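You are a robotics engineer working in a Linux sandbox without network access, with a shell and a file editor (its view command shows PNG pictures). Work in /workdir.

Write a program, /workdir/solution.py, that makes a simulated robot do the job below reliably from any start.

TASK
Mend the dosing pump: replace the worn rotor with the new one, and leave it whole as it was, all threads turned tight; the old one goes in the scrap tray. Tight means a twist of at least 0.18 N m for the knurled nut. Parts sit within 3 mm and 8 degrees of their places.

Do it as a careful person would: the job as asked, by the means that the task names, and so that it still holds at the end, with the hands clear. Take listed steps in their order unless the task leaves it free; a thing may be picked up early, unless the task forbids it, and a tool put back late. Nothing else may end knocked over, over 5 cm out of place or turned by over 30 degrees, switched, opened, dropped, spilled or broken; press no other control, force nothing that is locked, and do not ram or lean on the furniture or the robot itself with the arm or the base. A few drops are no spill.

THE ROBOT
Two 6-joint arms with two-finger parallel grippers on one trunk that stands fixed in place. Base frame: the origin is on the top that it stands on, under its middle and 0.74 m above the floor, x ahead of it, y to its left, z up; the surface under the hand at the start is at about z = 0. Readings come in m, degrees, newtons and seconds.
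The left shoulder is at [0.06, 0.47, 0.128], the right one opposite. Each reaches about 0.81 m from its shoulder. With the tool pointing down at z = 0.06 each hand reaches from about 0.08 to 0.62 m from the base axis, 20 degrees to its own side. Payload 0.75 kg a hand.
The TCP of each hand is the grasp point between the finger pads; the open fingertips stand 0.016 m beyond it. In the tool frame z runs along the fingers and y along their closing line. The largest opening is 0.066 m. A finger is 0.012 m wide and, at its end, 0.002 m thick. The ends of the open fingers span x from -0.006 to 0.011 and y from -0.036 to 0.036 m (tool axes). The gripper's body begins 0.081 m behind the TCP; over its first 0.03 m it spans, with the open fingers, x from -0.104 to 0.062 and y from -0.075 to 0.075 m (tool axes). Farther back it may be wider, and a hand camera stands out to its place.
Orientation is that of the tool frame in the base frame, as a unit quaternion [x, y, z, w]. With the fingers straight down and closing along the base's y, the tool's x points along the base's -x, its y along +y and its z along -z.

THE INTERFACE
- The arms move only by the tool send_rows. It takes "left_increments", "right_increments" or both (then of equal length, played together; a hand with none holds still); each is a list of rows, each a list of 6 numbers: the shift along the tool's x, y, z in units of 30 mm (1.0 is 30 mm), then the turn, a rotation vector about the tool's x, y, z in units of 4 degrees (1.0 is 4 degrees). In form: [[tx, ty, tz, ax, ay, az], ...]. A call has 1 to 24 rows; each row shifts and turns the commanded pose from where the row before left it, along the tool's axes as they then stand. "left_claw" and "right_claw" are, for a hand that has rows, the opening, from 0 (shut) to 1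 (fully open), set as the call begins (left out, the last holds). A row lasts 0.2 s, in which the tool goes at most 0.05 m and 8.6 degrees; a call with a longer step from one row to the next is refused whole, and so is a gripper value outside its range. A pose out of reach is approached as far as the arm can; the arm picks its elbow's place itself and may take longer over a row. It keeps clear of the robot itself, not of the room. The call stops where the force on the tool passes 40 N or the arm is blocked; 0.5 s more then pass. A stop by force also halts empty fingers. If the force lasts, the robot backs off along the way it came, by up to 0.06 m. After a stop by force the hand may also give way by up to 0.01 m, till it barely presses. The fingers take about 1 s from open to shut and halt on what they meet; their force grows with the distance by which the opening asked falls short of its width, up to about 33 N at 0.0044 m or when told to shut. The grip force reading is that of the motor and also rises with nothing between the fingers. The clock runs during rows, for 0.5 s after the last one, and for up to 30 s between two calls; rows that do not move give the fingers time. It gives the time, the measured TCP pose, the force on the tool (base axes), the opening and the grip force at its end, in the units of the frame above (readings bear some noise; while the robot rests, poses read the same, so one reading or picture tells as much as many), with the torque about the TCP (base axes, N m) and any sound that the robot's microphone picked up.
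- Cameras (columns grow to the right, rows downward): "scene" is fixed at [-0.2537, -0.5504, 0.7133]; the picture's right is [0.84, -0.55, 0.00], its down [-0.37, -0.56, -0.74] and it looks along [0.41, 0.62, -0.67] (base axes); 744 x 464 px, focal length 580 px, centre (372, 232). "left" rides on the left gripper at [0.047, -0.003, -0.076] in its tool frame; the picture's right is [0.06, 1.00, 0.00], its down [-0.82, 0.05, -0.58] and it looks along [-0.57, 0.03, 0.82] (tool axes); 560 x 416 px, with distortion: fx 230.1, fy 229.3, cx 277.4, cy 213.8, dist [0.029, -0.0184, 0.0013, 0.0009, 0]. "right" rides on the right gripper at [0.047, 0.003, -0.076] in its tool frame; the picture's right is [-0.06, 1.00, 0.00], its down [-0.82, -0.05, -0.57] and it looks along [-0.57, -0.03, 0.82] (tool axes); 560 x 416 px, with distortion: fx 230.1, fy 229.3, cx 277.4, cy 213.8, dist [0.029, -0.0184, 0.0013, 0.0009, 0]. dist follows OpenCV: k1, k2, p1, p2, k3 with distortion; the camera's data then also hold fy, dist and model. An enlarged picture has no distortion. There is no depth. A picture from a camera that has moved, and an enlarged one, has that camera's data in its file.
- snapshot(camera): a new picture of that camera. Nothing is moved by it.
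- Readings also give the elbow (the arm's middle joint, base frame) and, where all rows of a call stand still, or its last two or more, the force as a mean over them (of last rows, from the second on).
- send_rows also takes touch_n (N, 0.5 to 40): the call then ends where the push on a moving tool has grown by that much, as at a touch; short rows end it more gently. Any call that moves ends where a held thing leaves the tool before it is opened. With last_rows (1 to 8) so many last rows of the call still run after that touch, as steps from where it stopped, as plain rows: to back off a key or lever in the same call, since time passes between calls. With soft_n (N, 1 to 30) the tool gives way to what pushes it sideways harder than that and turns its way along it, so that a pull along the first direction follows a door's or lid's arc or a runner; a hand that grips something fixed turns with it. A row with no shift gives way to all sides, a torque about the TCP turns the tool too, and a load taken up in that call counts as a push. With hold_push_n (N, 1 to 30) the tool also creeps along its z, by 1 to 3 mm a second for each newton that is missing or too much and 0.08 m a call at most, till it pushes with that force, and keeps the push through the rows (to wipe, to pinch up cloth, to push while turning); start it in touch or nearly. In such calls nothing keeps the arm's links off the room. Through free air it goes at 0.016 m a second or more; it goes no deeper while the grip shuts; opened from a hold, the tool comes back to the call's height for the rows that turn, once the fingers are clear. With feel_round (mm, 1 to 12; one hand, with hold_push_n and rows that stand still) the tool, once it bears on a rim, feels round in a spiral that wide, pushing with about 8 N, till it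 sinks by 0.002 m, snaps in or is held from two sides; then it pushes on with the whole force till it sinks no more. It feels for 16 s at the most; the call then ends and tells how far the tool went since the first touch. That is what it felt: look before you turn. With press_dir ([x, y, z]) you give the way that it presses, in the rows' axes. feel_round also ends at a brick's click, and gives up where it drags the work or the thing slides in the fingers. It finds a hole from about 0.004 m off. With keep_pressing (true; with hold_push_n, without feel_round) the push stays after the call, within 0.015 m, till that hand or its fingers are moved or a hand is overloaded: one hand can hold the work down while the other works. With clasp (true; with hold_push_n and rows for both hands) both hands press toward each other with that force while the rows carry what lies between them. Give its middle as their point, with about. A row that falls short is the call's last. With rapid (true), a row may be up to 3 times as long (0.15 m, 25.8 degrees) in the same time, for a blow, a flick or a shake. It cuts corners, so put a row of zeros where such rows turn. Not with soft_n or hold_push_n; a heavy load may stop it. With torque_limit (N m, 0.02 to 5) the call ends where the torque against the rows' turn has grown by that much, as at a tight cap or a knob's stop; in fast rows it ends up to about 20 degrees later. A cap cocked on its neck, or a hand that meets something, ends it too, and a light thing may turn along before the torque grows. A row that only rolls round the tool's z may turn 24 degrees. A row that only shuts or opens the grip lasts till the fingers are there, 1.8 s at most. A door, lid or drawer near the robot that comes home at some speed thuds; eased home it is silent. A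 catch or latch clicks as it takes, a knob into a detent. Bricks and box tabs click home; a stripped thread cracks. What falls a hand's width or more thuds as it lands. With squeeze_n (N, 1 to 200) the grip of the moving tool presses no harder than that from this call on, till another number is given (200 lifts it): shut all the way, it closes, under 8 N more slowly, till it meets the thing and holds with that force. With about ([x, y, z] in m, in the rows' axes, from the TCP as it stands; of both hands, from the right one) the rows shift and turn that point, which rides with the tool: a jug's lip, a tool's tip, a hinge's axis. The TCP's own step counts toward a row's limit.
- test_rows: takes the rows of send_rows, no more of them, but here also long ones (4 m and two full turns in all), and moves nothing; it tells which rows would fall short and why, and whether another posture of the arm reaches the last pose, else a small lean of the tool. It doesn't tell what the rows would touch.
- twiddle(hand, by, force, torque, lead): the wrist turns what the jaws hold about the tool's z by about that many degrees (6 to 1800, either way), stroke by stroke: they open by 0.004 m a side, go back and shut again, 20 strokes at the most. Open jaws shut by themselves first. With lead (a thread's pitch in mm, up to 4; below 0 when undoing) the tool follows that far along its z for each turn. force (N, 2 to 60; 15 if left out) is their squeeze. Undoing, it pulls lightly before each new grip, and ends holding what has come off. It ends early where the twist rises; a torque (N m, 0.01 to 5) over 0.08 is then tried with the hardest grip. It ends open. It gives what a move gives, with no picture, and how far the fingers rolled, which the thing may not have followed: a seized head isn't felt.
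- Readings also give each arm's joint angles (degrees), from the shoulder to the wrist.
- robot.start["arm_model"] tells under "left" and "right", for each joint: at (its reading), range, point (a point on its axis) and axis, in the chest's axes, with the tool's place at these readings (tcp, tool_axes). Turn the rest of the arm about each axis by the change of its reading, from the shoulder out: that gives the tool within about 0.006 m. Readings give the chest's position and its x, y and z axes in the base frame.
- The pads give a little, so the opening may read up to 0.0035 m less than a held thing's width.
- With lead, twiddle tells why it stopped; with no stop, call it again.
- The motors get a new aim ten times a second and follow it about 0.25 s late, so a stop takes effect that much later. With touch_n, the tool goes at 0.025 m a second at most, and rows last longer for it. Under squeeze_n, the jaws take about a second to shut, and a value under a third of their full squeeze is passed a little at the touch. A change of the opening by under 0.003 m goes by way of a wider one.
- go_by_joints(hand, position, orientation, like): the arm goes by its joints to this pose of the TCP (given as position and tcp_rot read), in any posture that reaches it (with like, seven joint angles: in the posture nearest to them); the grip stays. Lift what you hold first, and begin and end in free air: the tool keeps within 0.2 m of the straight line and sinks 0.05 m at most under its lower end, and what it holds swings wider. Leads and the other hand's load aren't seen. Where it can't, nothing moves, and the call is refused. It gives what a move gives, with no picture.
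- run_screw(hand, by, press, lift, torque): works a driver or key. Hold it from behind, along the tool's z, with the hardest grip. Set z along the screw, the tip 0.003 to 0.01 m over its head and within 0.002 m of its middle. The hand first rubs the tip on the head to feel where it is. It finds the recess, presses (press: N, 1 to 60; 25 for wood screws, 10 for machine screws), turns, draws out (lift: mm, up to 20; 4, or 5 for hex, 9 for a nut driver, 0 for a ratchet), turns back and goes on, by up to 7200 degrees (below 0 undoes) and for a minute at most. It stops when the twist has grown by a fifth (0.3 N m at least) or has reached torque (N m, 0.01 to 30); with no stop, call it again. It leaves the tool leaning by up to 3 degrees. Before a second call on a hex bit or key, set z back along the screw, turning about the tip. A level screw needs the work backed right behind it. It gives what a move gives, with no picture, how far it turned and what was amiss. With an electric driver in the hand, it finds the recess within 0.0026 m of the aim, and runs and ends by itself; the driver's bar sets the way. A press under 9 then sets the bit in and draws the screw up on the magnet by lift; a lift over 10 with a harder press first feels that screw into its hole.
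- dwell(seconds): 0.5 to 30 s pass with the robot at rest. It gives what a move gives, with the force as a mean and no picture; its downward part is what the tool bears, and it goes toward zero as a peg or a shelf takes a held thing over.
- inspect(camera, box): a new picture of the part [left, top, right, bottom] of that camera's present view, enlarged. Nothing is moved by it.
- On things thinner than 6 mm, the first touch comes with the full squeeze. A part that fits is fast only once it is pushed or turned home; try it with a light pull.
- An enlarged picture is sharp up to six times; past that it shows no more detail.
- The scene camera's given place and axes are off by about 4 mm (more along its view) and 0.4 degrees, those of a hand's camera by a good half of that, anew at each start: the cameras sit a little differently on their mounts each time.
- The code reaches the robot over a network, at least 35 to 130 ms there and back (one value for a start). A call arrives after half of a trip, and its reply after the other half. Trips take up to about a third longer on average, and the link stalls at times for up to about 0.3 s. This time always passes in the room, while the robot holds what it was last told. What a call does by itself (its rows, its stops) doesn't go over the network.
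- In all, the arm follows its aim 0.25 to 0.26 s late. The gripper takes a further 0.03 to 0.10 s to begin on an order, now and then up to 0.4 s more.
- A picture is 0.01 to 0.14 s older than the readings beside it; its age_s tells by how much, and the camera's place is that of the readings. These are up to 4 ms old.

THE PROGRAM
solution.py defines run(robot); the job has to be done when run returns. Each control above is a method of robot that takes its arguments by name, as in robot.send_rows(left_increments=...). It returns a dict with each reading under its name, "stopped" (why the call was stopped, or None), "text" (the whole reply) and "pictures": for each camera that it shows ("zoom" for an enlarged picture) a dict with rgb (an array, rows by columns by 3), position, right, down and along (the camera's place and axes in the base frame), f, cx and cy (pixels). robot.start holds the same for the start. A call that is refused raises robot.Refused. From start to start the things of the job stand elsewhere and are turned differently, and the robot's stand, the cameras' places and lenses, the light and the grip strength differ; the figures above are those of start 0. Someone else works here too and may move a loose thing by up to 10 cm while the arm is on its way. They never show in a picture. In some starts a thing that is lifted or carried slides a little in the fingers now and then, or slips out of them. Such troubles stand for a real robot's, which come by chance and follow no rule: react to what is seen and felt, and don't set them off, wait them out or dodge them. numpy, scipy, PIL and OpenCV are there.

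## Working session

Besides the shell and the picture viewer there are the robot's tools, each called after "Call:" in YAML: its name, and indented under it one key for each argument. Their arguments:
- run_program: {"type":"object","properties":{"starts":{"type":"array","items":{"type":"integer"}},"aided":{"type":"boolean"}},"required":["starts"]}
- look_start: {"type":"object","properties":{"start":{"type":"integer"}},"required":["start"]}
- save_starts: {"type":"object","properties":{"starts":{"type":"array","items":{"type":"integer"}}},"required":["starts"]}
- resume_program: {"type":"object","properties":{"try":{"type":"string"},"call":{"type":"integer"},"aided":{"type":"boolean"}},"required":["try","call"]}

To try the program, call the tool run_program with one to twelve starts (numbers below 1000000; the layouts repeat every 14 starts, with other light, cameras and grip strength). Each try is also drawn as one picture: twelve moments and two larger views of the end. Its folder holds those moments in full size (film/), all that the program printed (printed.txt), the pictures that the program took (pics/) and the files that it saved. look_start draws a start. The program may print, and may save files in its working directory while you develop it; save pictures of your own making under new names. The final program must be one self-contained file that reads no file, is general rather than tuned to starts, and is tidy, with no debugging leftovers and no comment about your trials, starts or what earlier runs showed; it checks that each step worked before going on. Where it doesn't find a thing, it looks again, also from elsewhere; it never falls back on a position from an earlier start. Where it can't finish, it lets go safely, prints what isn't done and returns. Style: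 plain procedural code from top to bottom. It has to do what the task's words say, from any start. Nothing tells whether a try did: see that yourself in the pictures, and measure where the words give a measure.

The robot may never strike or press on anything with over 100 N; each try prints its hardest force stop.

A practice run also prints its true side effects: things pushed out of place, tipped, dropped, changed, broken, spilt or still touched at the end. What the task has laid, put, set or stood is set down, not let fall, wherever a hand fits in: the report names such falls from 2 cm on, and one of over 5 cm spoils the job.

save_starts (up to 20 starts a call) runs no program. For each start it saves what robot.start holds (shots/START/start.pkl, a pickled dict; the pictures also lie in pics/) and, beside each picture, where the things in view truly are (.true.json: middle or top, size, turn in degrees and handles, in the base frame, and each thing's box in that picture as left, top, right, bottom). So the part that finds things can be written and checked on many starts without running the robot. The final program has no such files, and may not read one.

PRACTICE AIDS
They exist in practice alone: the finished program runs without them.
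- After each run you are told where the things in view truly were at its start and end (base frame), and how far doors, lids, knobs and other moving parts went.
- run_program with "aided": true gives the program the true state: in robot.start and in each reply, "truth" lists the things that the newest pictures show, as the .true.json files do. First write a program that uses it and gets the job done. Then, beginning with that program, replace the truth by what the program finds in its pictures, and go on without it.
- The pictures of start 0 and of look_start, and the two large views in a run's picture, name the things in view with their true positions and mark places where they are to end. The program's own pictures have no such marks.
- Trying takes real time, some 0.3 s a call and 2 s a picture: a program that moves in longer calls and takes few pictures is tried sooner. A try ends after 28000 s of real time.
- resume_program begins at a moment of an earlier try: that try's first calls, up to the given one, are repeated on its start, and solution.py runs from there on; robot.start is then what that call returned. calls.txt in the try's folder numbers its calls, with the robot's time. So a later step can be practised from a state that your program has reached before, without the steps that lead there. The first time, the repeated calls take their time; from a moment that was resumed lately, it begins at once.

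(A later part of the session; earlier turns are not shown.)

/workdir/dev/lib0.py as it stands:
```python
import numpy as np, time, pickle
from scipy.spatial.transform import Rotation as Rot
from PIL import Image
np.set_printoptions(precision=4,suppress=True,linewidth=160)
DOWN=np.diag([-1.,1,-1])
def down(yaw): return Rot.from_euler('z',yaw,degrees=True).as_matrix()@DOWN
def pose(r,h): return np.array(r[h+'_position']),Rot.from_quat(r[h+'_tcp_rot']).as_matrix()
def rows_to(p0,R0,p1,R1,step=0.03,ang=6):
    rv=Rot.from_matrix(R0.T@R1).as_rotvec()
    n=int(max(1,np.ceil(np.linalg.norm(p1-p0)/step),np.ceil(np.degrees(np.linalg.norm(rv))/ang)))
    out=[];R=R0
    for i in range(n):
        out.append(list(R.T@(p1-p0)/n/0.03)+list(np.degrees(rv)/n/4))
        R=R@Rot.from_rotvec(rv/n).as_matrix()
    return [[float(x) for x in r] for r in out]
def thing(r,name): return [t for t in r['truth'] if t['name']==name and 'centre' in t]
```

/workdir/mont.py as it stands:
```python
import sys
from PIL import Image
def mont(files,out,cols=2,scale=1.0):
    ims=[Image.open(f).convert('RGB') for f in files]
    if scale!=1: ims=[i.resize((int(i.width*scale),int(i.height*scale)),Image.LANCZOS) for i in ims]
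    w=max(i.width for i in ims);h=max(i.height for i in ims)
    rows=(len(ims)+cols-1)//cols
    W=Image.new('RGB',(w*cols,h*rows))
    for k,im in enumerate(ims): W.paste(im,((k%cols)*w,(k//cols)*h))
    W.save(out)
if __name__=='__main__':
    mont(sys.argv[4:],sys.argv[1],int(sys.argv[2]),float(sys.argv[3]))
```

View /workdir/pics/a.png

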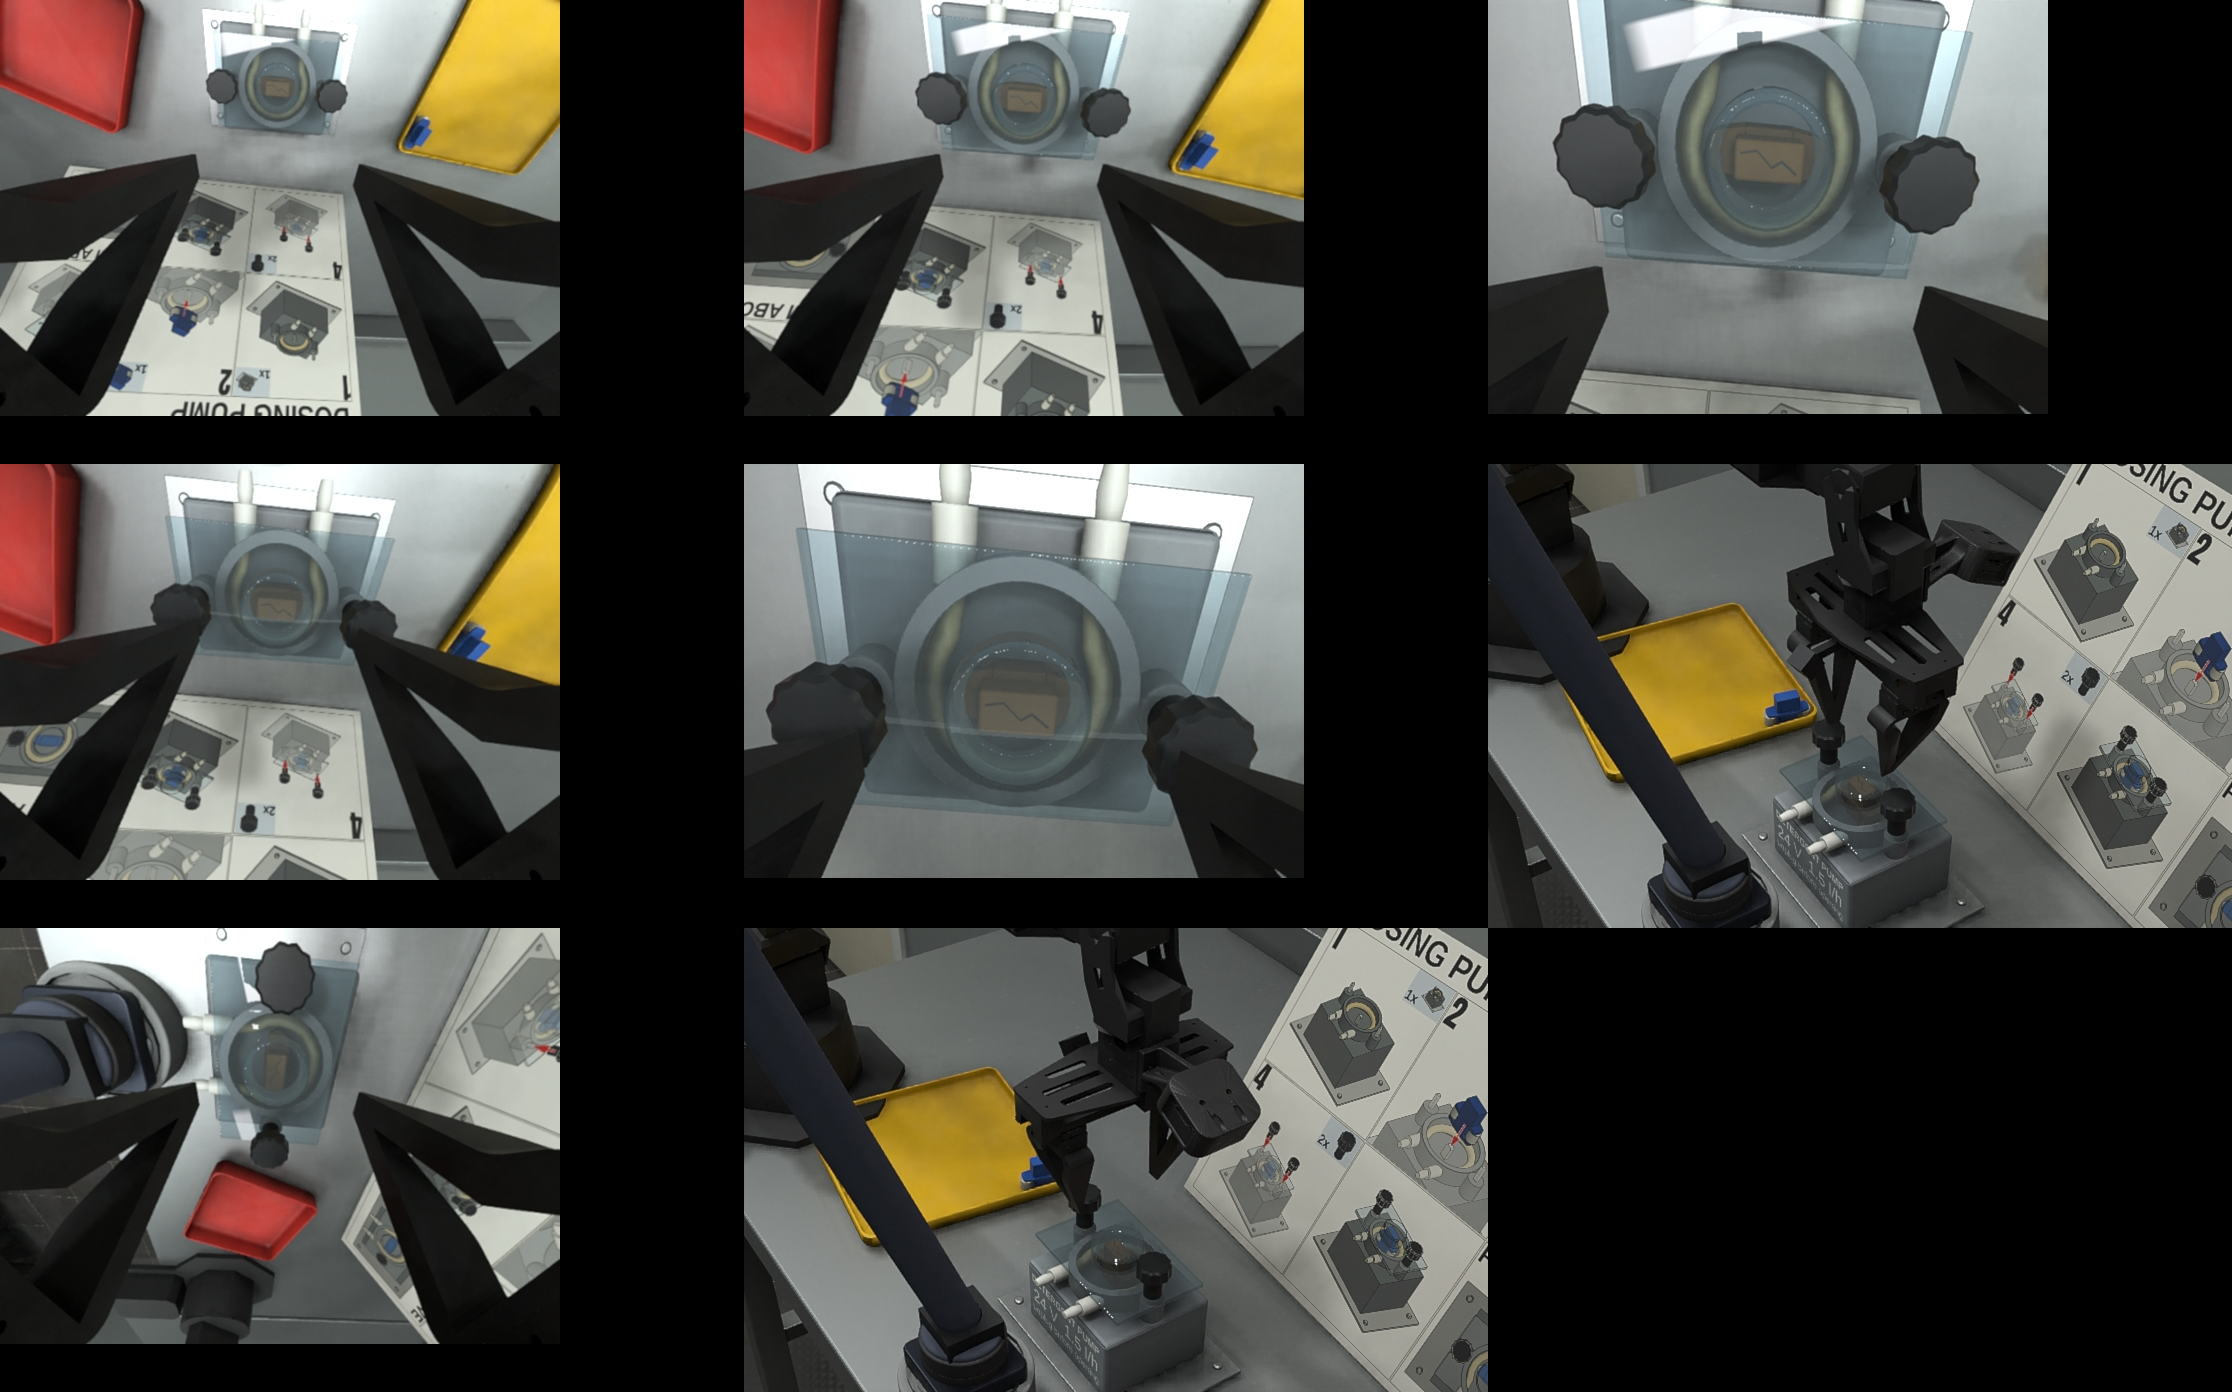

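```bash
cd /workdir/runs/003_start0 && grep dict_keys printed.txt; cat pics/030_zoom.json; echo; cat pics/029_left.json; echo; cd /workdir
cat >> dev/lib0.py <<'EOF'
class Arm:
    def __init__(s,start,h):
        m=start['arm_model'][h]; idx=[0,1,3,4,5,6]
        s.q0=np.radians(np.array(m['at'])[idx]); s.pt=np.array(m['point'])[idx]+start['chest position']
        s.ax=np.array(m['axis'])[idx]; s.ax/=np.linalg.norm(s.ax,axis=1)[:,None]
        s.p0=np.array(m['tcp'])+start['chest position']; s.R0=Rot.from_matrix(np.array(m['tool_axes']).T).as_matrix()
        s.lim=np.radians(np.array(m['range'])[idx])
    def fk(s,q):
        R=np.eye(3);t=np.zeros(3);A=[];P=[]
        for i in range(6):
            A.append(R@s.ax[i]);P.append(R@s.pt[i]+t)
            r=Rot.from_rotvec(s.ax[i]*(q[i]-s.q0[i])).as_matrix()
            t=t+R@(s.pt[i]-r@s.pt[i]);R=R@r
        p=R@s.p0+t;A=np.array(A);P=np.array(P)
        return p,R@s.R0,np.vstack([np.cross(A,p-P).T,A.T])
    def ik(s,p,R,q):
        q=np.array(q,float)
        for i in range(50):
            a,B,J=s.fk(q); e=np.r_[p-a,Rot.from_matrix(R@B.T).as_rotvec()]
            if np.abs(e).max()<1e-7: break
            d=np.linalg.solve(J.T@J+1e-7*np.eye(6),J.T@e); q+=d*min(1,0.3/np.abs(d).max())
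        return q
def joints(r,h): return np.radians(np.array(r[h+'_joint angles'])[[0,1,3,4,5,6]])
EOF
cat > dev/e2.py <<'EOF'
def run(robot):
    r=robot.start
    pump=thing(r,'dosing pump')[0]; c=np.array(pump['centre'])
    cmd={h:pose(r,h) for h in ('left','right')}
    arm={h:Arm(r,h) for h in cmd}
    log=[];pics=[]
    last=[r]
    def go(h,p,R,tag='',still=0,**k):
        rows=rows_to(*cmd[h],p,R)+[[0.]*6]*still
        while rows:
            r=robot.send_rows(**{h+'_increments':rows[:24]},**k); rows=rows[24:]
        cmd[h]=(p,R); last[0]=r
        q=arm[h].ik(*pose(r,h),joints(r,h)); qc=arm[h].ik(p,R,q)
        log.append((tag,h,qc,q,joints(r,h),r[h+'_wrist_force'],r[h+'_moment']))
        print(tag,np.degrees(qc),np.degrees(q-qc).round(2),r['stopped'],r[h+'_wrist_force'])
        return r
    def pic(h,box=None):
        r=robot.inspect(camera=h,box=box) if box else robot.snapshot(camera=h)
        p=list(r['pictures'].values())[0]
        pics.append(dict(cam=h,pic=dict(p),read={k:v for k,v in last[0].items() if k not in('pictures','text')}))
    go('right',np.array([0.25,-0.3,0.28]),down(0))
    h='left'
    p0=np.array([c[0]+0.01,c[1],0.21])
    go(h,p0+[0,0,0.05],down(0)); go(h,p0,down(0))
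    q0=arm[h].ik(p0,down(0),joints(last[0],h))
    amp=np.radians([1,2.5,2,2,2,2])
    for k in [0.25,0.5,0.75,1,1,0.75,0.5,0.25,0,-0.25,-0.5,-0.75,-1,-1,-0.75,-0.5,-0.25,0,0.25,0.5,0.75,1,0]:
        p,R,_=arm[h].fk(q0+k*amp); go(h,p,R,f'k{k}')
        if k in(1,-1): pic(h,[100,0,440,250])
    pic('scene',[320,195,450,325])
    for yaw in (0,-45,-90,45,90):
        for z,off in ((0.21,0.0),(0.16,0.0),(0.16,0.04)):
            R=down(yaw)
            go(h,np.array([c[0],c[1],z])+R[:,0]*off,R,still=1)
            pic(h,[100,0,440,250])
    go(h,np.array([c[0]+0.03,c[1]+0.1,0.2]),down(0),claw:=None) if False else None
    for o in (1,0.6,0.3,0):
        last[0]=robot.send_rows(left_increments=[[0.]*6]*6,left_claw=o); pic(h,[150,90,410,283])
    pickle.dump((log,pics,{k:v for k,v in robot.start.items() if k!='pictures'}),open('data.pkl','wb'))
EOF
cat dev/lib0.py dev/e2.py > solution.py
```

```text
dict_keys(['stopped', 'text', 'clock', 'left_position', 'left_tcp_rot', 'left_wrist_force', 'left_moment', 'left_opening', 'left_grasp_force', 'left_joint angles', 'left_elbow', 'right_position', 'right_tcp_rot', 'right_wrist_force', 'right_moment', 'right_opening', 'right_grasp_force', 'right_joint angles', 'right_elbow', "right joints allow a turn about the tool's z of", 'chest position', 'chest axes', 'truth', 'pictures']) <class 'dict'> []
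{"position": [0.0871, -0.0025, 0.225], "right": [-0.0598, 0.9982, 0.0057], "down": [0.8113, 0.0451, 0.5829], "along": [0.5816, 0.0395, -0.8126], "f": 458.2, "cx": 275.4, "cy": 385.1, "age_s": 0.024}
{"position": [0.0871, -0.0025, 0.2253], "right": [-0.0596, 0.9982, 0.0057], "down": [0.8113, 0.0451, 0.5829], "along": [0.5816, 0.0394, -0.8126], "f": 230.1, "cx": 277.4, "cy": 213.8, "fy": 229.3, "dist": [0.029, -0.0184, 0.0013, 0.0009, 0], "model": "radial", "age_s": 0.044}
```

Call:
run_program:
  starts: [4]
  aided: true

```text
start 4: the program ran to its end; ended at 58 s after 70 calls; force stops 0; side effects: none; picture: runs/004_start4/film.png
truly, at the start (base frame, m): dosing pump middle [0.165, -0.005, 0.05], turned -91.0 degrees; new rotor middle [0.183, 0.172, 0.02], turned 94.0 degrees; pump cover middle [0.165, -0.005, 0.094], turned -91.0 degrees; knurled nut middle [0.166, 0.041, 0.104], turned -91.0 degrees; knurled nut middle [0.165, -0.051, 0.104], turned -91.0 degrees; worn rotor middle [0.165, -0.005, 0.082], turned -91.0 degrees; scrap tray top [0.154, -0.222, 0.004], turned -89.0 degrees; dosing pump leaflet middle [0.408, -0.062, 0.133], turned -96.0 degrees; scrap tray middle [0.154, -0.222, 0.015], turned -89.0 degrees; spares tray middle [0.156, 0.247, 0.007], turned -96.0 degrees
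truly, at the end (base frame, m): dosing pump middle [0.165, -0.005, 0.05], turned -91.0 degrees; new rotor middle [0.183, 0.172, 0.02], turned 94.0 degrees; pump cover middle [0.165, -0.005, 0.094], turned -91.0 degrees; knurled nut middle [0.166, 0.041, 0.104], turned -91.0 degrees; knurled nut middle [0.165, -0.051, 0.104], turned -91.0 degrees; worn rotor middle [0.165, -0.005, 0.082], turned -91.0 degrees; scrap tray top [0.154, -0.222, 0.004], turned -89.0 degrees; scrap tray middle [0.154, -0.222, 0.015], turned -89.0 degrees; dosing pump leaflet middle [0.408, -0.062, 0.133], turned -96.0 degrees; spares tray middle [0.156, 0.247, 0.007], turned -96.0 degrees
 75.8285] [ 0.03 -0.68  0.17 -0.51 -0.48  0.01] None [-0.4, 1.3, 2.2]
k0 [76.3732 27.6575 53.9927  0.0441 98.3572 76.3285] [-0.12 -0.33 -0.45 -0.45  0.2  -0.19] None [1.1, -1.8, 4.4]
k0.25 [76.6232 28.2825 54.4927  0.5441 98.8572 76.8285] [ 0.1  -0.5  -0.22 -0.66 -0.23 -0.06] None [0.0, -0.5, 3.6]
k0.5 [76.8732 28.9075 54.9927  1.0441 99.3572 77.3285] [-0.05 -0.35 -0.35 -0.66  0.11  0.07] None [1.4, -3.8, 4.1]
k0.75 [77.1232 29.5325 55.4927  1.5441 99.8572 77.8285] [-0.11 -0.73  0.09 -0.59 -0.39 -0.05] None [-0.5, 2.6, 2.1]
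k1 [ 77.3732  30.1575  55.9927   2.0441 100.3572  78.3285] [ 0.14 -0.5  -0.18 -0.8  -0.41  0.09] None [0.3, -0.5, 3.5]
k0 [76.3732 27.6575 53.9928  0.0441 98.3572 76.3285] [ 0.22  0.86  0.97 -0.18 -0.1   0.2 ] None [0.6, -2.2, -4.3]
 [77.5175 27.0463 54.9965  0.0442 97.9637 77.4726] [-0.06  0.79  0.27 -0.2  -0.16 -0.2 ] None [4.5, -22.6, 6.6]
 [77.5175 26.4066 65.613   0.0436 87.987  77.4655] [-0.08  0.75 -0.16 -0.29  0.17 -0.07] None [4.5, -19.2, 3.5]
 [82.1887 24.8079 68.1899  0.0441 87.0052 82.136 ] [ 0.12  1.02 -0.13 -0.37  0.09 -0.09] None [4.5, -20.5, 2.7]
 [77.5235 27.067  54.9627  0.0255 98.0057 32.4761] [ 0.44 -0.48  0.59 -0.58 -0.09  0.33] None [-3.3, 16.8, -7.2]
 [77.5235 26.4243 65.5842  0.025  88.0268 32.4721] [ 0.37  0.14 -0.11 -0.48  0.06  0.36] None [1.2, -10.8, 4.4]
 [80.2415 19.2535 76.8592  0.0267 83.9215 35.1883] [ 0.02  1.07 -0.36 -0.52  0.32 -0.1 ] None [3.0, -17.8, 2.6]
 [ 77.5342  27.0719  54.9547  -0.0084  98.0161 -12.518 ] [ 0.16 -0.53  0.64 -0.42 -0.11  0.19] None [-5.1, 17.9, -7.7]
 [ 77.5342  26.4285  65.5774  -0.0086  88.0367 -12.5161] [ 0.2  -0.03 -0.19 -0.48  0.11  0.22] None [1.2, -7.0, 5.2]
 [ 76.4288  18.0895  78.6185  -0.0096  83.3345 -13.6204] [ 0.13  1.01  0.08 -0.33 -0.08  0.17] None [2.8, -17.3, 2.1]
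 [ 77.5197  27.0221  55.0362   0.0369  97.9148 122.4737] [-0.05 -0.5   0.52 -0.36 -0.08 -0.17] None [-3.1, 17.9, -8.6]
 [ 77.5197  26.3858  65.6467   0.0363  87.9405 122.4679] [-0.02  0.18 -0.23 -0.45  0.13 -0.08] None [1.2, -8.4, 4.2]
 [ 81.3182  31.9328  56.436    0.0346  91.602  126.2685] [ 0.31 -0.42  0.71 -0.44 -0.18  0.08] None [-3.1, 19.3, -5.2]
 [ 77.5287  27.0084  55.0586   0.0078  97.8875 167.4788] [ 0.41  0.93  0.79 -0.44 -0.49  0.04] None [0.0, -0.7, -6.5]
 [ 77.5287  26.3741  65.6658   0.0075  87.9146 167.4779] [ 0.39  1.25 -0.48 -0.4   0.31  0.24] None [2.9, -20.9, 4.0]
 [ 78.4707  36.6076  48.3562   0.0069  94.9906 168.4205] [ 0.05 -0.18  0.17 -0.41 -0.    0.02] None [-5.0, 21.5, -6.2]
```

```bash
cd /workdir/runs/004_start4; head -27 printed.txt | sed 's/None//' ; python3 - <<'EOF'
import pickle,sys
from PIL import Image
log,pics,st=pickle.load(open('data.pkl','rb'))
print(len(pics))
for i,p in enumerate(pics): Image.fromarray(p['pic']['rgb']).save(f'/workdir/pics/d{i:02d}.png')
EOF
cd /workdir/pics; python3 ../mont.py a.png 3 0.9 d06.png d08.png d10.png d14.png d17.png d20.png
```

```text
 [ 41.7657 -18.9295  99.6168   0.0326  99.3541  41.7284] [-0.18  0.76 -0.72  0.09 -0.12  0.06]  [5.4, 5.5, 4.8]
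 [ 76.3732  31.8987  36.9158   0.047  111.193   76.3384] [ 0.17  0.12 -0.33 -0.21  0.52 -0.02]  [-4.9, 20.8, -11.4]
 [76.3732 27.6575 53.9927  0.0441 98.3572 76.3285] [ 0.17  1.55 -0.61 -0.3   0.29  0.13]  [4.7, -23.1, 6.5]
k0.25 [76.6232 28.2825 54.4927  0.5441 98.8572 76.8285] [-0.03  0.67  0.13 -0.47 -0.54  0.18]  [3.1, -12.7, 1.4]
k0.5 [76.8732 28.9075 54.9927  1.0441 99.3572 77.3285] [ 0.06  0.1  -0.27 -0.65  0.05  0.07]  [-0.5, 3.0, -0.7]
k0.75 [77.1232 29.5325 55.4927  1.5441 99.8572 77.8285] [ 0.07 -0.38 -0.33 -0.65  0.01  0.01]  [-0.8, 3.5, 0.8]
k1 [ 77.3732  30.1575  55.9927   2.0441 100.3572  78.3285] [ 0.1  -0.56 -0.32 -0.79 -0.21  0.29]  [1.0, -0.4, 3.3]
k1 [ 77.3732  30.1575  55.9927   2.0441 100.3572  78.3285] [ 0.12 -0.5  -0.37 -0.82 -0.12  0.19]  [0.8, 0.5, 3.3]
k0.75 [77.1232 29.5325 55.4927  1.5441 99.8572 77.8285] [ 0.38  0.05  0.23 -0.43  0.23  0.23]  [-1.6, 7.1, -3.1]
k0.5 [76.8732 28.9075 54.9927  1.0441 99.3572 77.3285] [ 0.24  0.75  0.24 -0.24  0.28  0.29]  [-2.0, 3.8, -5.3]
k0.25 [76.6232 28.2825 54.4927  0.5441 98.8572 76.8285] [ 0.47  1.32 -0.13 -0.37  0.27  0.58]  [3.7, -16.4, 2.7]
k0 [76.3732 27.6575 53.9927  0.0441 98.3572 76.3285] [ 0.47  0.95  0.27 -0.43  0.09  0.52]  [0.5, -1.3, -5.5]
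k-0.25 [76.1232 27.0325 53.4927 -0.4559 97.8572 75.8285] [ 0.53  1.58 -0.21 -0.51  0.48  0.52]  [1.6, -7.8, -2.4]
k-0.5 [75.8732 26.4075 52.9927 -0.9559 97.3572 75.3285] [ 0.37  1.61  0.   -0.38  0.48  0.44]  [1.0, -5.3, -5.3]
k-0.75 [75.6232 25.7825 52.4927 -1.4559 96.8572 74.8285] [ 0.43  1.17  0.53 -0.56  0.04  0.08]  [0.7, -3.6, -3.8]
k-1 [75.3732 25.1575 51.9927 -1.9559 96.3572 74.3285] [ 0.42  1.39  0.24 -0.31  0.47  0.26]  [0.8, -3.5, -4.6]
k-1 [75.3732 25.1575 51.9928 -1.9559 96.3572 74.3285] [ 0.47  0.96  0.53 -0.36 -0.11  0.31]  [3.2, -14.5, 1.5]
k-0.75 [75.6232 25.7825 52.4927 -1.4559 96.8572 74.8285] [ 0.18  0.44  0.26 -0.57 -0.26  0.15]  [4.5, -16.4, 7.2]
k-0.5 [75.8732 26.4075 52.9927 -0.9559 97.3572 75.3285] [-0.08 -0.17 -0.01 -0.55 -0.28 -0.05]  [0.9, -1.6, 1.7]
k-0.25 [76.1232 27.0325 53.4927 -0.4559 97.8572 75.8285] [ 0.03 -0.68  0.17 -0.51 -0.48  0.01]  [-0.4, 1.3, 2.2]
k0 [76.3732 27.6575 53.9927  0.0441 98.3572 76.3285] [-0.12 -0.33 -0.45 -0.45  0.2  -0.19]  [1.1, -1.8, 4.4]
k0.25 [76.6232 28.2825 54.4927  0.5441 98.8572 76.8285] [ 0.1  -0.5  -0.22 -0.66 -0.23 -0.06]  [0.0, -0.5, 3.6]
k0.5 [76.8732 28.9075 54.9927  1.0441 99.3572 77.3285] [-0.05 -0.35 -0.35 -0.66  0.11  0.07]  [1.4, -3.8, 4.1]
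k0.75 [77.1232 29.5325 55.4927  1.5441 99.8572 77.8285] [-0.11 -0.73  0.09 -0.59 -0.39 -0.05]  [-0.5, 2.6, 2.1]
k1 [ 77.3732  30.1575  55.9927   2.0441 100.3572  78.3285] [ 0.14 -0.5  -0.18 -0.8  -0.41  0.09]  [0.3, -0.5, 3.5]
k0 [76.3732 27.6575 53.9928  0.0441 98.3572 76.3285] [ 0.22  0.86  0.97 -0.18 -0.1   0.2 ]  [0.6, -2.2, -4.3]
 [77.5175 27.0463 54.9965  0.0442 97.9637 77.4726] [-0.06  0.79  0.27 -0.2  -0.16 -0.2 ]  [4.5, -22.6, 6.6]
25
```

View /workdir/pics/a.png

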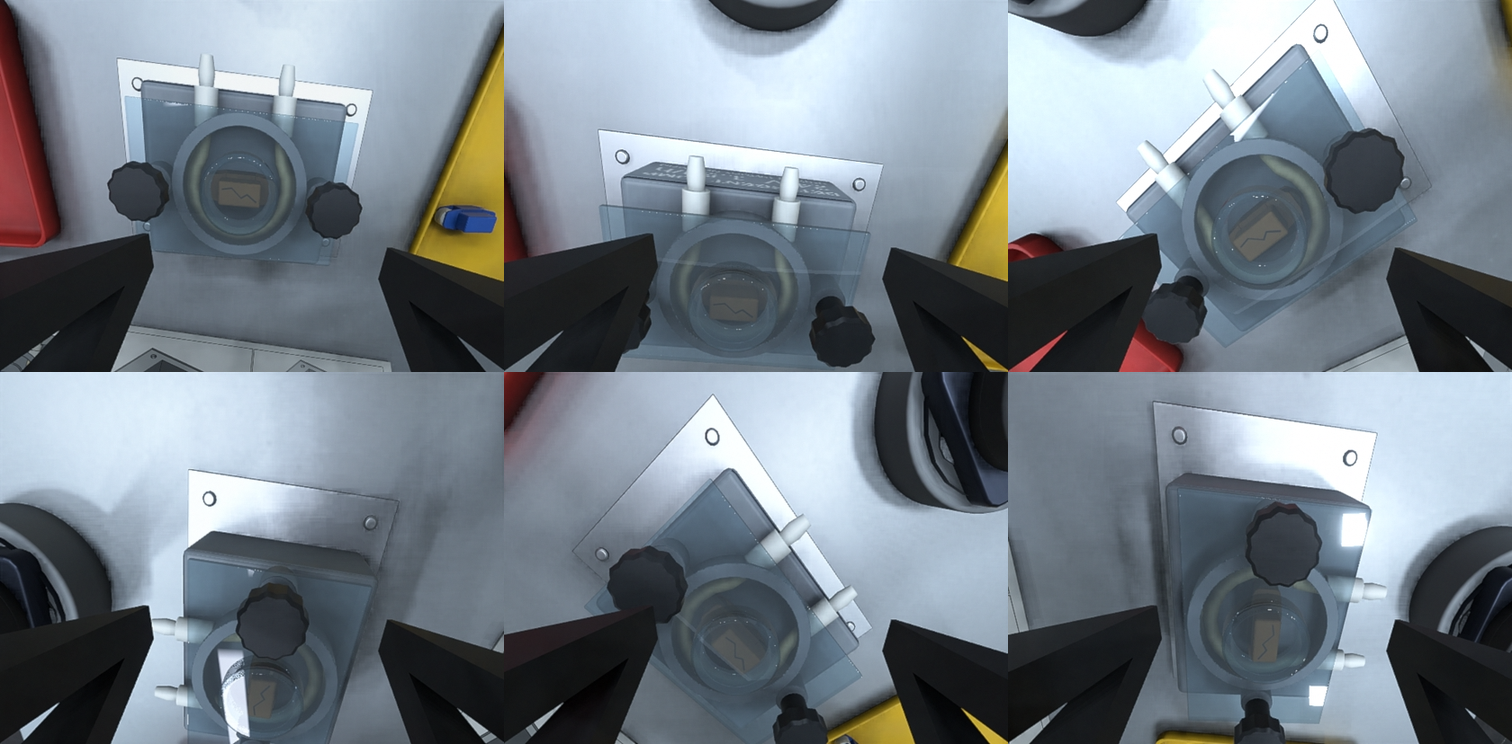

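```bash
cd /workdir/pics; python3 ../mont.py a.png 3 0.9 d21.png d22.png d23.png d24.png d05.png
```

```text
(no output)
```

View /workdir/pics/a.png

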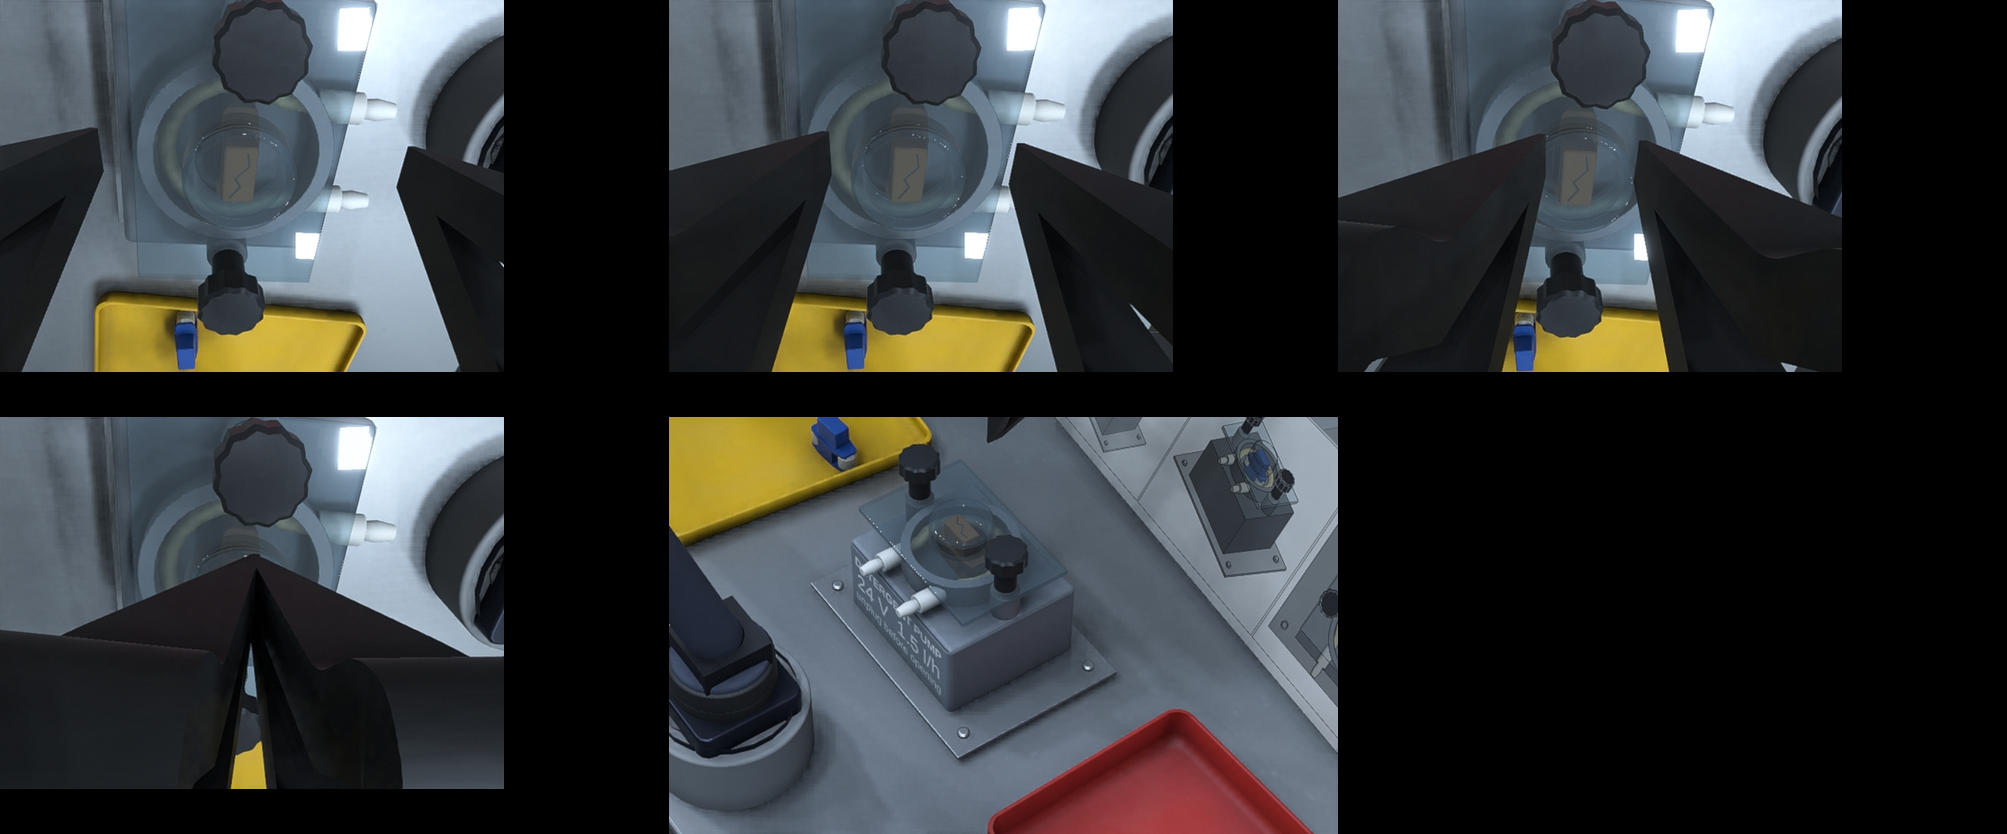

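```bash
cd /workdir/dev && cat > vis.py <<'EOF'
import numpy as np, cv2, pickle
from scipy.spatial import ConvexHull
from scipy.spatial.transform import Rotation as Rot
from scipy.ndimage import map_coordinates
np.set_printoptions(precision=3,suppress=True,linewidth=170)
def frame(p=(0,0,0),R=np.eye(3)):
    T=np.eye(4);T[:3,:3]=R;T[:3,3]=p;return T
def rz(a): return Rot.from_euler('z',a,degrees=True).as_matrix()
def tw(v): return frame(v[:3],Rot.from_rotvec(v[3:]).as_matrix())
def untw(T): return np.r_[T[:3,3],Rot.from_matrix(T[:3,:3]).as_rotvec()]
inv=np.linalg.inv
def ap(T,P): return P@T[:3,:3].T+T[:3,3]
def camT(p): return frame(p['position'],Rot.from_matrix(np.array([p['right'],p['down'],p['along']]).T).as_matrix())
def proj(p,P): return P[...,:2]/P[...,2:]*p['f']+[p['cx']-0.5,p['cy']-0.5]
def lathe(prof,c=(0,0),n=32,ph=0):
    a=np.arange(n)*2*np.pi/n+ph
    return np.vstack([np.c_[c[0]+r*np.cos(a),c[1]+r*np.sin(a),np.full(n,z)] for r,z in prof])
def box(hx,hy,z0,z1): return np.array([[sx*hx,sy*hy,z] for sx in(-1,1) for sy in(-1,1) for z in(z0,z1)],float)
def rbox(hx,hy,z0,z1,r,rv=None):
    rv=r if rv is None else rv
    out=[]
    for sx in(-1,1):
        for sy in(-1,1):
            for a in np.radians([0,30,60,90]):
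                for rr,z in [(rv,z0)]+[(rv-r+r*np.cos(e)+1e-3,z1-r+r*np.sin(e)) for e in np.radians([0,30,60,90])]:
                    out.append([sx*(hx-rv+rr*np.cos(a)),sy*(hy-rv+rr*np.sin(a)),z])
    return np.array(out)
def build(parts):
    """parts: (name, pts, kind) kind: s solid, g glass, l loop, o occluder only"""
    V=[];E=[];N=[];planes=[];name=[];k=0
    for nm,P,kind in parts:
        if kind=='l':
            n=len(P);e=np.c_[np.arange(n),(np.arange(n)+1)%n];nn=np.zeros((n,2,3))
        else:
            H=ConvexHull(P);eq=H.equations
            i,j=np.nonzero(H.neighbors>np.arange(len(eq))[:,None])
            e=np.c_[H.simplices[i,(j+1)%3],H.simplices[i,(j+2)%3]];nn=np.stack([eq[i,:3],eq[H.neighbors[i,j],:3]],1)
            keep=(nn[:,0]*nn[:,1]).sum(1)<0.9995
            if kind=='o': keep[:]=False
            e,nn=e[keep],nn[keep]
            if kind!='g': planes.append(np.unique(eq.round(4),axis=0))
        V.append(P);E.append(e+k);N.append(nn);name+=[nm]*len(e);k+=len(P)
    return dict(V=np.vstack(V),E=np.vstack(E),N=np.vstack(N),planes=planes,name=np.array(name))
def hidden(planes,eye,P):
    D=eye-P;P=P+D/np.linalg.norm(D,axis=1)[:,None]*0.5
    out=np.zeros(len(P),bool)
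    for eq in planes:
        a=P@eq[:,:3].T+eq[:,3]+0.1;b=(eye@eq[:,:3].T+eq[:,3]+0.1)-a
        t=-a/np.where(np.abs(b)<1e-9,1e-9,b)
        out|=np.where(b<0,t,0).max(1).clip(0)<np.where(b>=0,t,1).min(1).clip(None,1)
    return out
def samples(M,T,p,step=5,extra=()):
    eye=inv(T)[:3,3];A,B=M['V'][M['E'][:,0]],M['V'][M['E'][:,1]]
    fr=np.einsum('ijk,ik->ij',M['N'],eye-A)>0;dot=(M['N'][:,0]*M['N'][:,1]).sum(1)
    use=(fr[:,0]!=fr[:,1])|(fr.all(1)&(dot<0.6))|(np.abs(M['N']).sum((1,2))==0)
    use&=(ap(T,A)[:,2]>10)&(ap(T,B)[:,2]>10)
    idx=np.nonzero(use)[0]
    L=np.linalg.norm(proj(p,ap(T,A[idx]))-proj(p,ap(T,B[idx])),axis=1)
    cs=np.cumsum(L);s=np.arange(step/2,cs[-1],step);k=np.searchsorted(cs,s);t=1-(cs[k]-s)/L[k];e=idx[k]
    P=A[e]+(B[e]-A[e])*t[:,None]
    uv=proj(p,ap(T,P));h,w=p['rgb'].shape[:2]
    ok=(uv>3).all(1)&(uv<[w-4,h-4]).all(1)
    ok[ok]=~hidden(M['planes'],eye,P[ok])
    if 'mask' in p: ok[ok]=~p['mask'][uv[ok,1].astype(int),uv[ok,0].astype(int)]
    e,t,P,uv=e[ok],t[ok],P[ok],uv[ok]
    d=proj(p,ap(T,P+(B[e]-A[e])*0.01))-uv;d/=np.linalg.norm(d,axis=1)[:,None]
    return e,t,P,uv,np.c_[-d[:,1],d[:,0]]
def prep(p):
    g=np.sqrt(cv2.GaussianBlur(p['rgb'].astype(np.float32),(0,0),0.9)+4)
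    p['gx']=cv2.Sobel(g,-1,1,0)/8;p['gy']=cv2.Sobel(g,-1,0,1)/8
def profile(p,uv,n,R):
    s=np.arange(-R,R+0.01,0.5);t=np.c_[n[:,1],-n[:,0]];G=0;Gt=0
    for o in(-1.5,0,1.5):
        xy=(uv[:,None]+n[:,None]*s[None,:,None]+t[:,None]*o).astype(np.float32)
        gx=cv2.remap(p['gx'],xy,None,cv2.INTER_LINEAR);gy=cv2.remap(p['gy'],xy,None,cv2.INTER_LINEAR)
        G=G+(gx*n[:,None,:1]+gy*n[:,None,1:])/3;Gt=Gt+(gx*t[:,None,:1]+gy*t[:,None,1:])/3
    return s,(np.linalg.norm(G,axis=2)-1.5*np.linalg.norm(Gt,axis=2)).clip(0)
def match(p,uv,n,R):
    s,g=profile(p,uv,n,R)
    pk=np.zeros_like(g);pk[:,1:-1]=np.where((g[:,1:-1]>=g[:,:-2])&(g[:,1:-1]>g[:,2:]),g[:,1:-1],0)
    sc=pk/(pk+0.3)*np.exp(-0.5*(s/(R*0.6))**2)
    k=sc.argmax(1).clip(1,len(s)-2);i=np.arange(len(k))
    a,b,c=g[i,k-1],g[i,k],g[i,k+1]
    off=s[k]+0.25*((a-c)/np.minimum(a-2*b+c,-1e-6)).clip(-1,1)
    return off,pk[i,k]**2/(pk[i,k]**2+0.1**2)
def jac(p,T,P,n):
    Q=ap(T,P);g=np.c_[n,-(n*Q[:,:2]).sum(1)/Q[:,2]]*(p['f']/Q[:,2:])@T[:3,:3]
    return np.c_[g,np.cross(P,g)]
def fit(M,T,p,radii=(12,9,6,4,3,2.5,2,2),prior=(30,30,30,.1,.1,.1)):
    T0=T;W=np.diag(1/np.array(prior)**2.)
    for R in radii:
        e,t,P,uv,n=samples(M,T,p);off,w=match(p,uv,n,R);J=jac(p,T,P,n);x=np.zeros(6);x0=untw(inv(T0)@T)
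        for it in range(6):
            r=off-J@x;ww=w/(1+(r/(R*0.25))**2)**2/4
            x=np.linalg.solve(J.T@(J*ww[:,None])+W,J.T@(ww*off)-W@x0)
        T=T@tw(x)
    return T,np.mean(w*(np.abs(off-J@x)<1))
def coarse(M,T,p,rng=40,yaws=(0,),step=2):
    best=(-1,)
    for y in yaws:
        T1=T@frame(R=rz(y));e,t,P,uv,n=samples(M,T1,p,8);J=jac(p,T1,P,n)
        g=np.arange(-rng,rng+.1,step);X,Y=np.meshgrid(g,g);D=np.c_[X.ravel(),Y.ravel(),0*X.ravel()]
        xy=proj(p,ap(T1,P[None]+D[:,None])).astype(np.float32)
        if 'ux' not in p:
            g=np.sqrt(cv2.GaussianBlur(p['rgb'].astype(np.float32).mean(2),(0,0),1.5)+4);gx=cv2.Sobel(g,-1,1,0)/8;gy=cv2.Sobel(g,-1,0,1)/8
            m=gx**2+gy**2;k=1/(m+0.05**2);p['ux']=cv2.GaussianBlur((gx*gx-gy*gy)*k,(0,0),1);p['uy']=cv2.GaussianBlur(2*gx*gy*k,(0,0),1)
        s=(cv2.remap(p['ux'],xy,None,0)*(n[:,0]**2-n[:,1]**2)+cv2.remap(p['uy'],xy,None,0)*2*n[:,0]*n[:,1]).mean(1)
        if s.max()>best[0]: best=(s.max(),T1@frame(D[s.argmax()]))
    return best
def draw(M,T,p,sc=2,step=4,im=None,col=(255,0,0)):
    if im is None: im=cv2.resize((255*(p['rgb']/255.)**0.8).astype(np.uint8),None,fx=sc,fy=sc,interpolation=cv2.INTER_CUBIC)
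    e,t,P,uv,n=samples(M,T,p,step)
    for u in uv: cv2.circle(im,tuple(((u+.5)*sc-.5).round().astype(int).tolist()),1,col,-1)
    return im
def save(im,f): cv2.imwrite(f,im[...,::-1])
EOF
cat > geo.py <<'EOF'
from vis import *
G=dict(pz=3,bx=73,by=48,br=4,bh=2.5,hx=55,hy=40,hz=62,hr=3,ro=35,ri=29,rz=84,pr=8,nx=19,nz=72,n1=5.5,ny1=47,n2=3.5,ny2=55,n3=2.5,ny3=62,sr=6,kr=12.5,kz0=107,kz1=119.5,cz=87.5,dr=21)
def nozzle(prof,x,z): 
    P=lathe(prof,n=24); return np.c_[P[:,0]+x,-P[:,2],P[:,1]+z]
def pump_parts(g,closed=True):
    parts=[('plate',box(85,60,0,g['pz']),'s'),('body',rbox(g['hx'],g['hy'],g['pz'],g['hz'],g['hr']),'s'),
      ('ring',lathe([(g['ro'],g['hz']),(g['ro'],g['rz'])],n=48),'s'),('ringi',lathe([(g['ri'],g['rz'])],n=48),'l')]
    for s in(-1,1):
        for t in(-1,1): parts.append(('bolt',lathe([(g['br'],g['pz']),(g['br'],g['pz']+g['bh']*.6),(g['br']*.7,g['pz']+g['bh'])],(s*g['bx'],t*g['by']),16),'s'))
        parts+=[('post',lathe([(g['pr'],g['hz']),(g['pr'],g['rz'])],(s*46,0)),'s'),
          ('noz1',nozzle([(g['n1'],20),(g['n1'],g['ny1'])],s*g['nx'],g['nz']),'s'),
          ('noz2',nozzle([(g['n2'],g['ny1']),(g['n2'],g['ny2']),(g['n3'],g['ny3'])],s*g['nx'],g['nz']),'s')]
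        if closed: parts+=[('stem',lathe([(g['sr'],g['cz']),(g['sr'],g['kz0'])],(s*46,0)),'s'),('head',lathe([(g['kr'],g['kz0']),(g['kr'],g['kz1'])],(s*46,0)),'s')]
    if closed: parts+=[('cover',box(57,38,g['rz'],g['cz']),'g')]
    return parts
def fingermask(p):
    g=cv2.GaussianBlur(p['rgb'],(0,0),1).max(2)
    d=cv2.morphologyEx((g<52).astype(np.uint8),cv2.MORPH_OPEN,np.ones((5,5)))
    n,l=cv2.connectedComponents(d);h,w=d.shape
    ids=set(l[h*2//3:,0])|set(l[h*2//3:,-1])|set(l[-1,:40])|set(l[-1,-40:]);ids.discard(0)
    return cv2.dilate(np.isin(l,list(ids)).astype(np.uint8),np.ones((9,9)))>0
def mm(T): T=T.copy();T[:3,3]*=1000;return T
EOF
cat > t1.py <<'EOF'
from geo import *
log,pics,st=pickle.load(open('../runs/004_start4/data.pkl','rb'))
M=build(pump_parts(G));W=frame([165,-5,0],rz(-91))
ims=[]
for i in (5,10):
    p=pics[i]['pic'];prep(p)
    if i!=5:p['mask']=fingermask(p)
    T=inv(mm(camT(p)))@W
    s,T=coarse(M,T,p,yaws=range(-6,7,2));T,q=fit(M,T,p);print(s,q,untw(inv(W)@mm(camT(p))@T))
    ims.append(draw(M,T,p))
a=ims[0][100:830,300:1100];b=ims[1][:730,150:1100]
save(np.hstack([a,b]),'../pics/a.png')
EOF
python3 t1.py
```

```text
0.441505853670842 0.4170666882600898 [-18.174   3.183  10.544   0.022   0.023  -0.002]
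0.33335285609844084 0.3121777449200705 [10.533  3.689  1.851  0.032 -0.015 -0.03 ]
```

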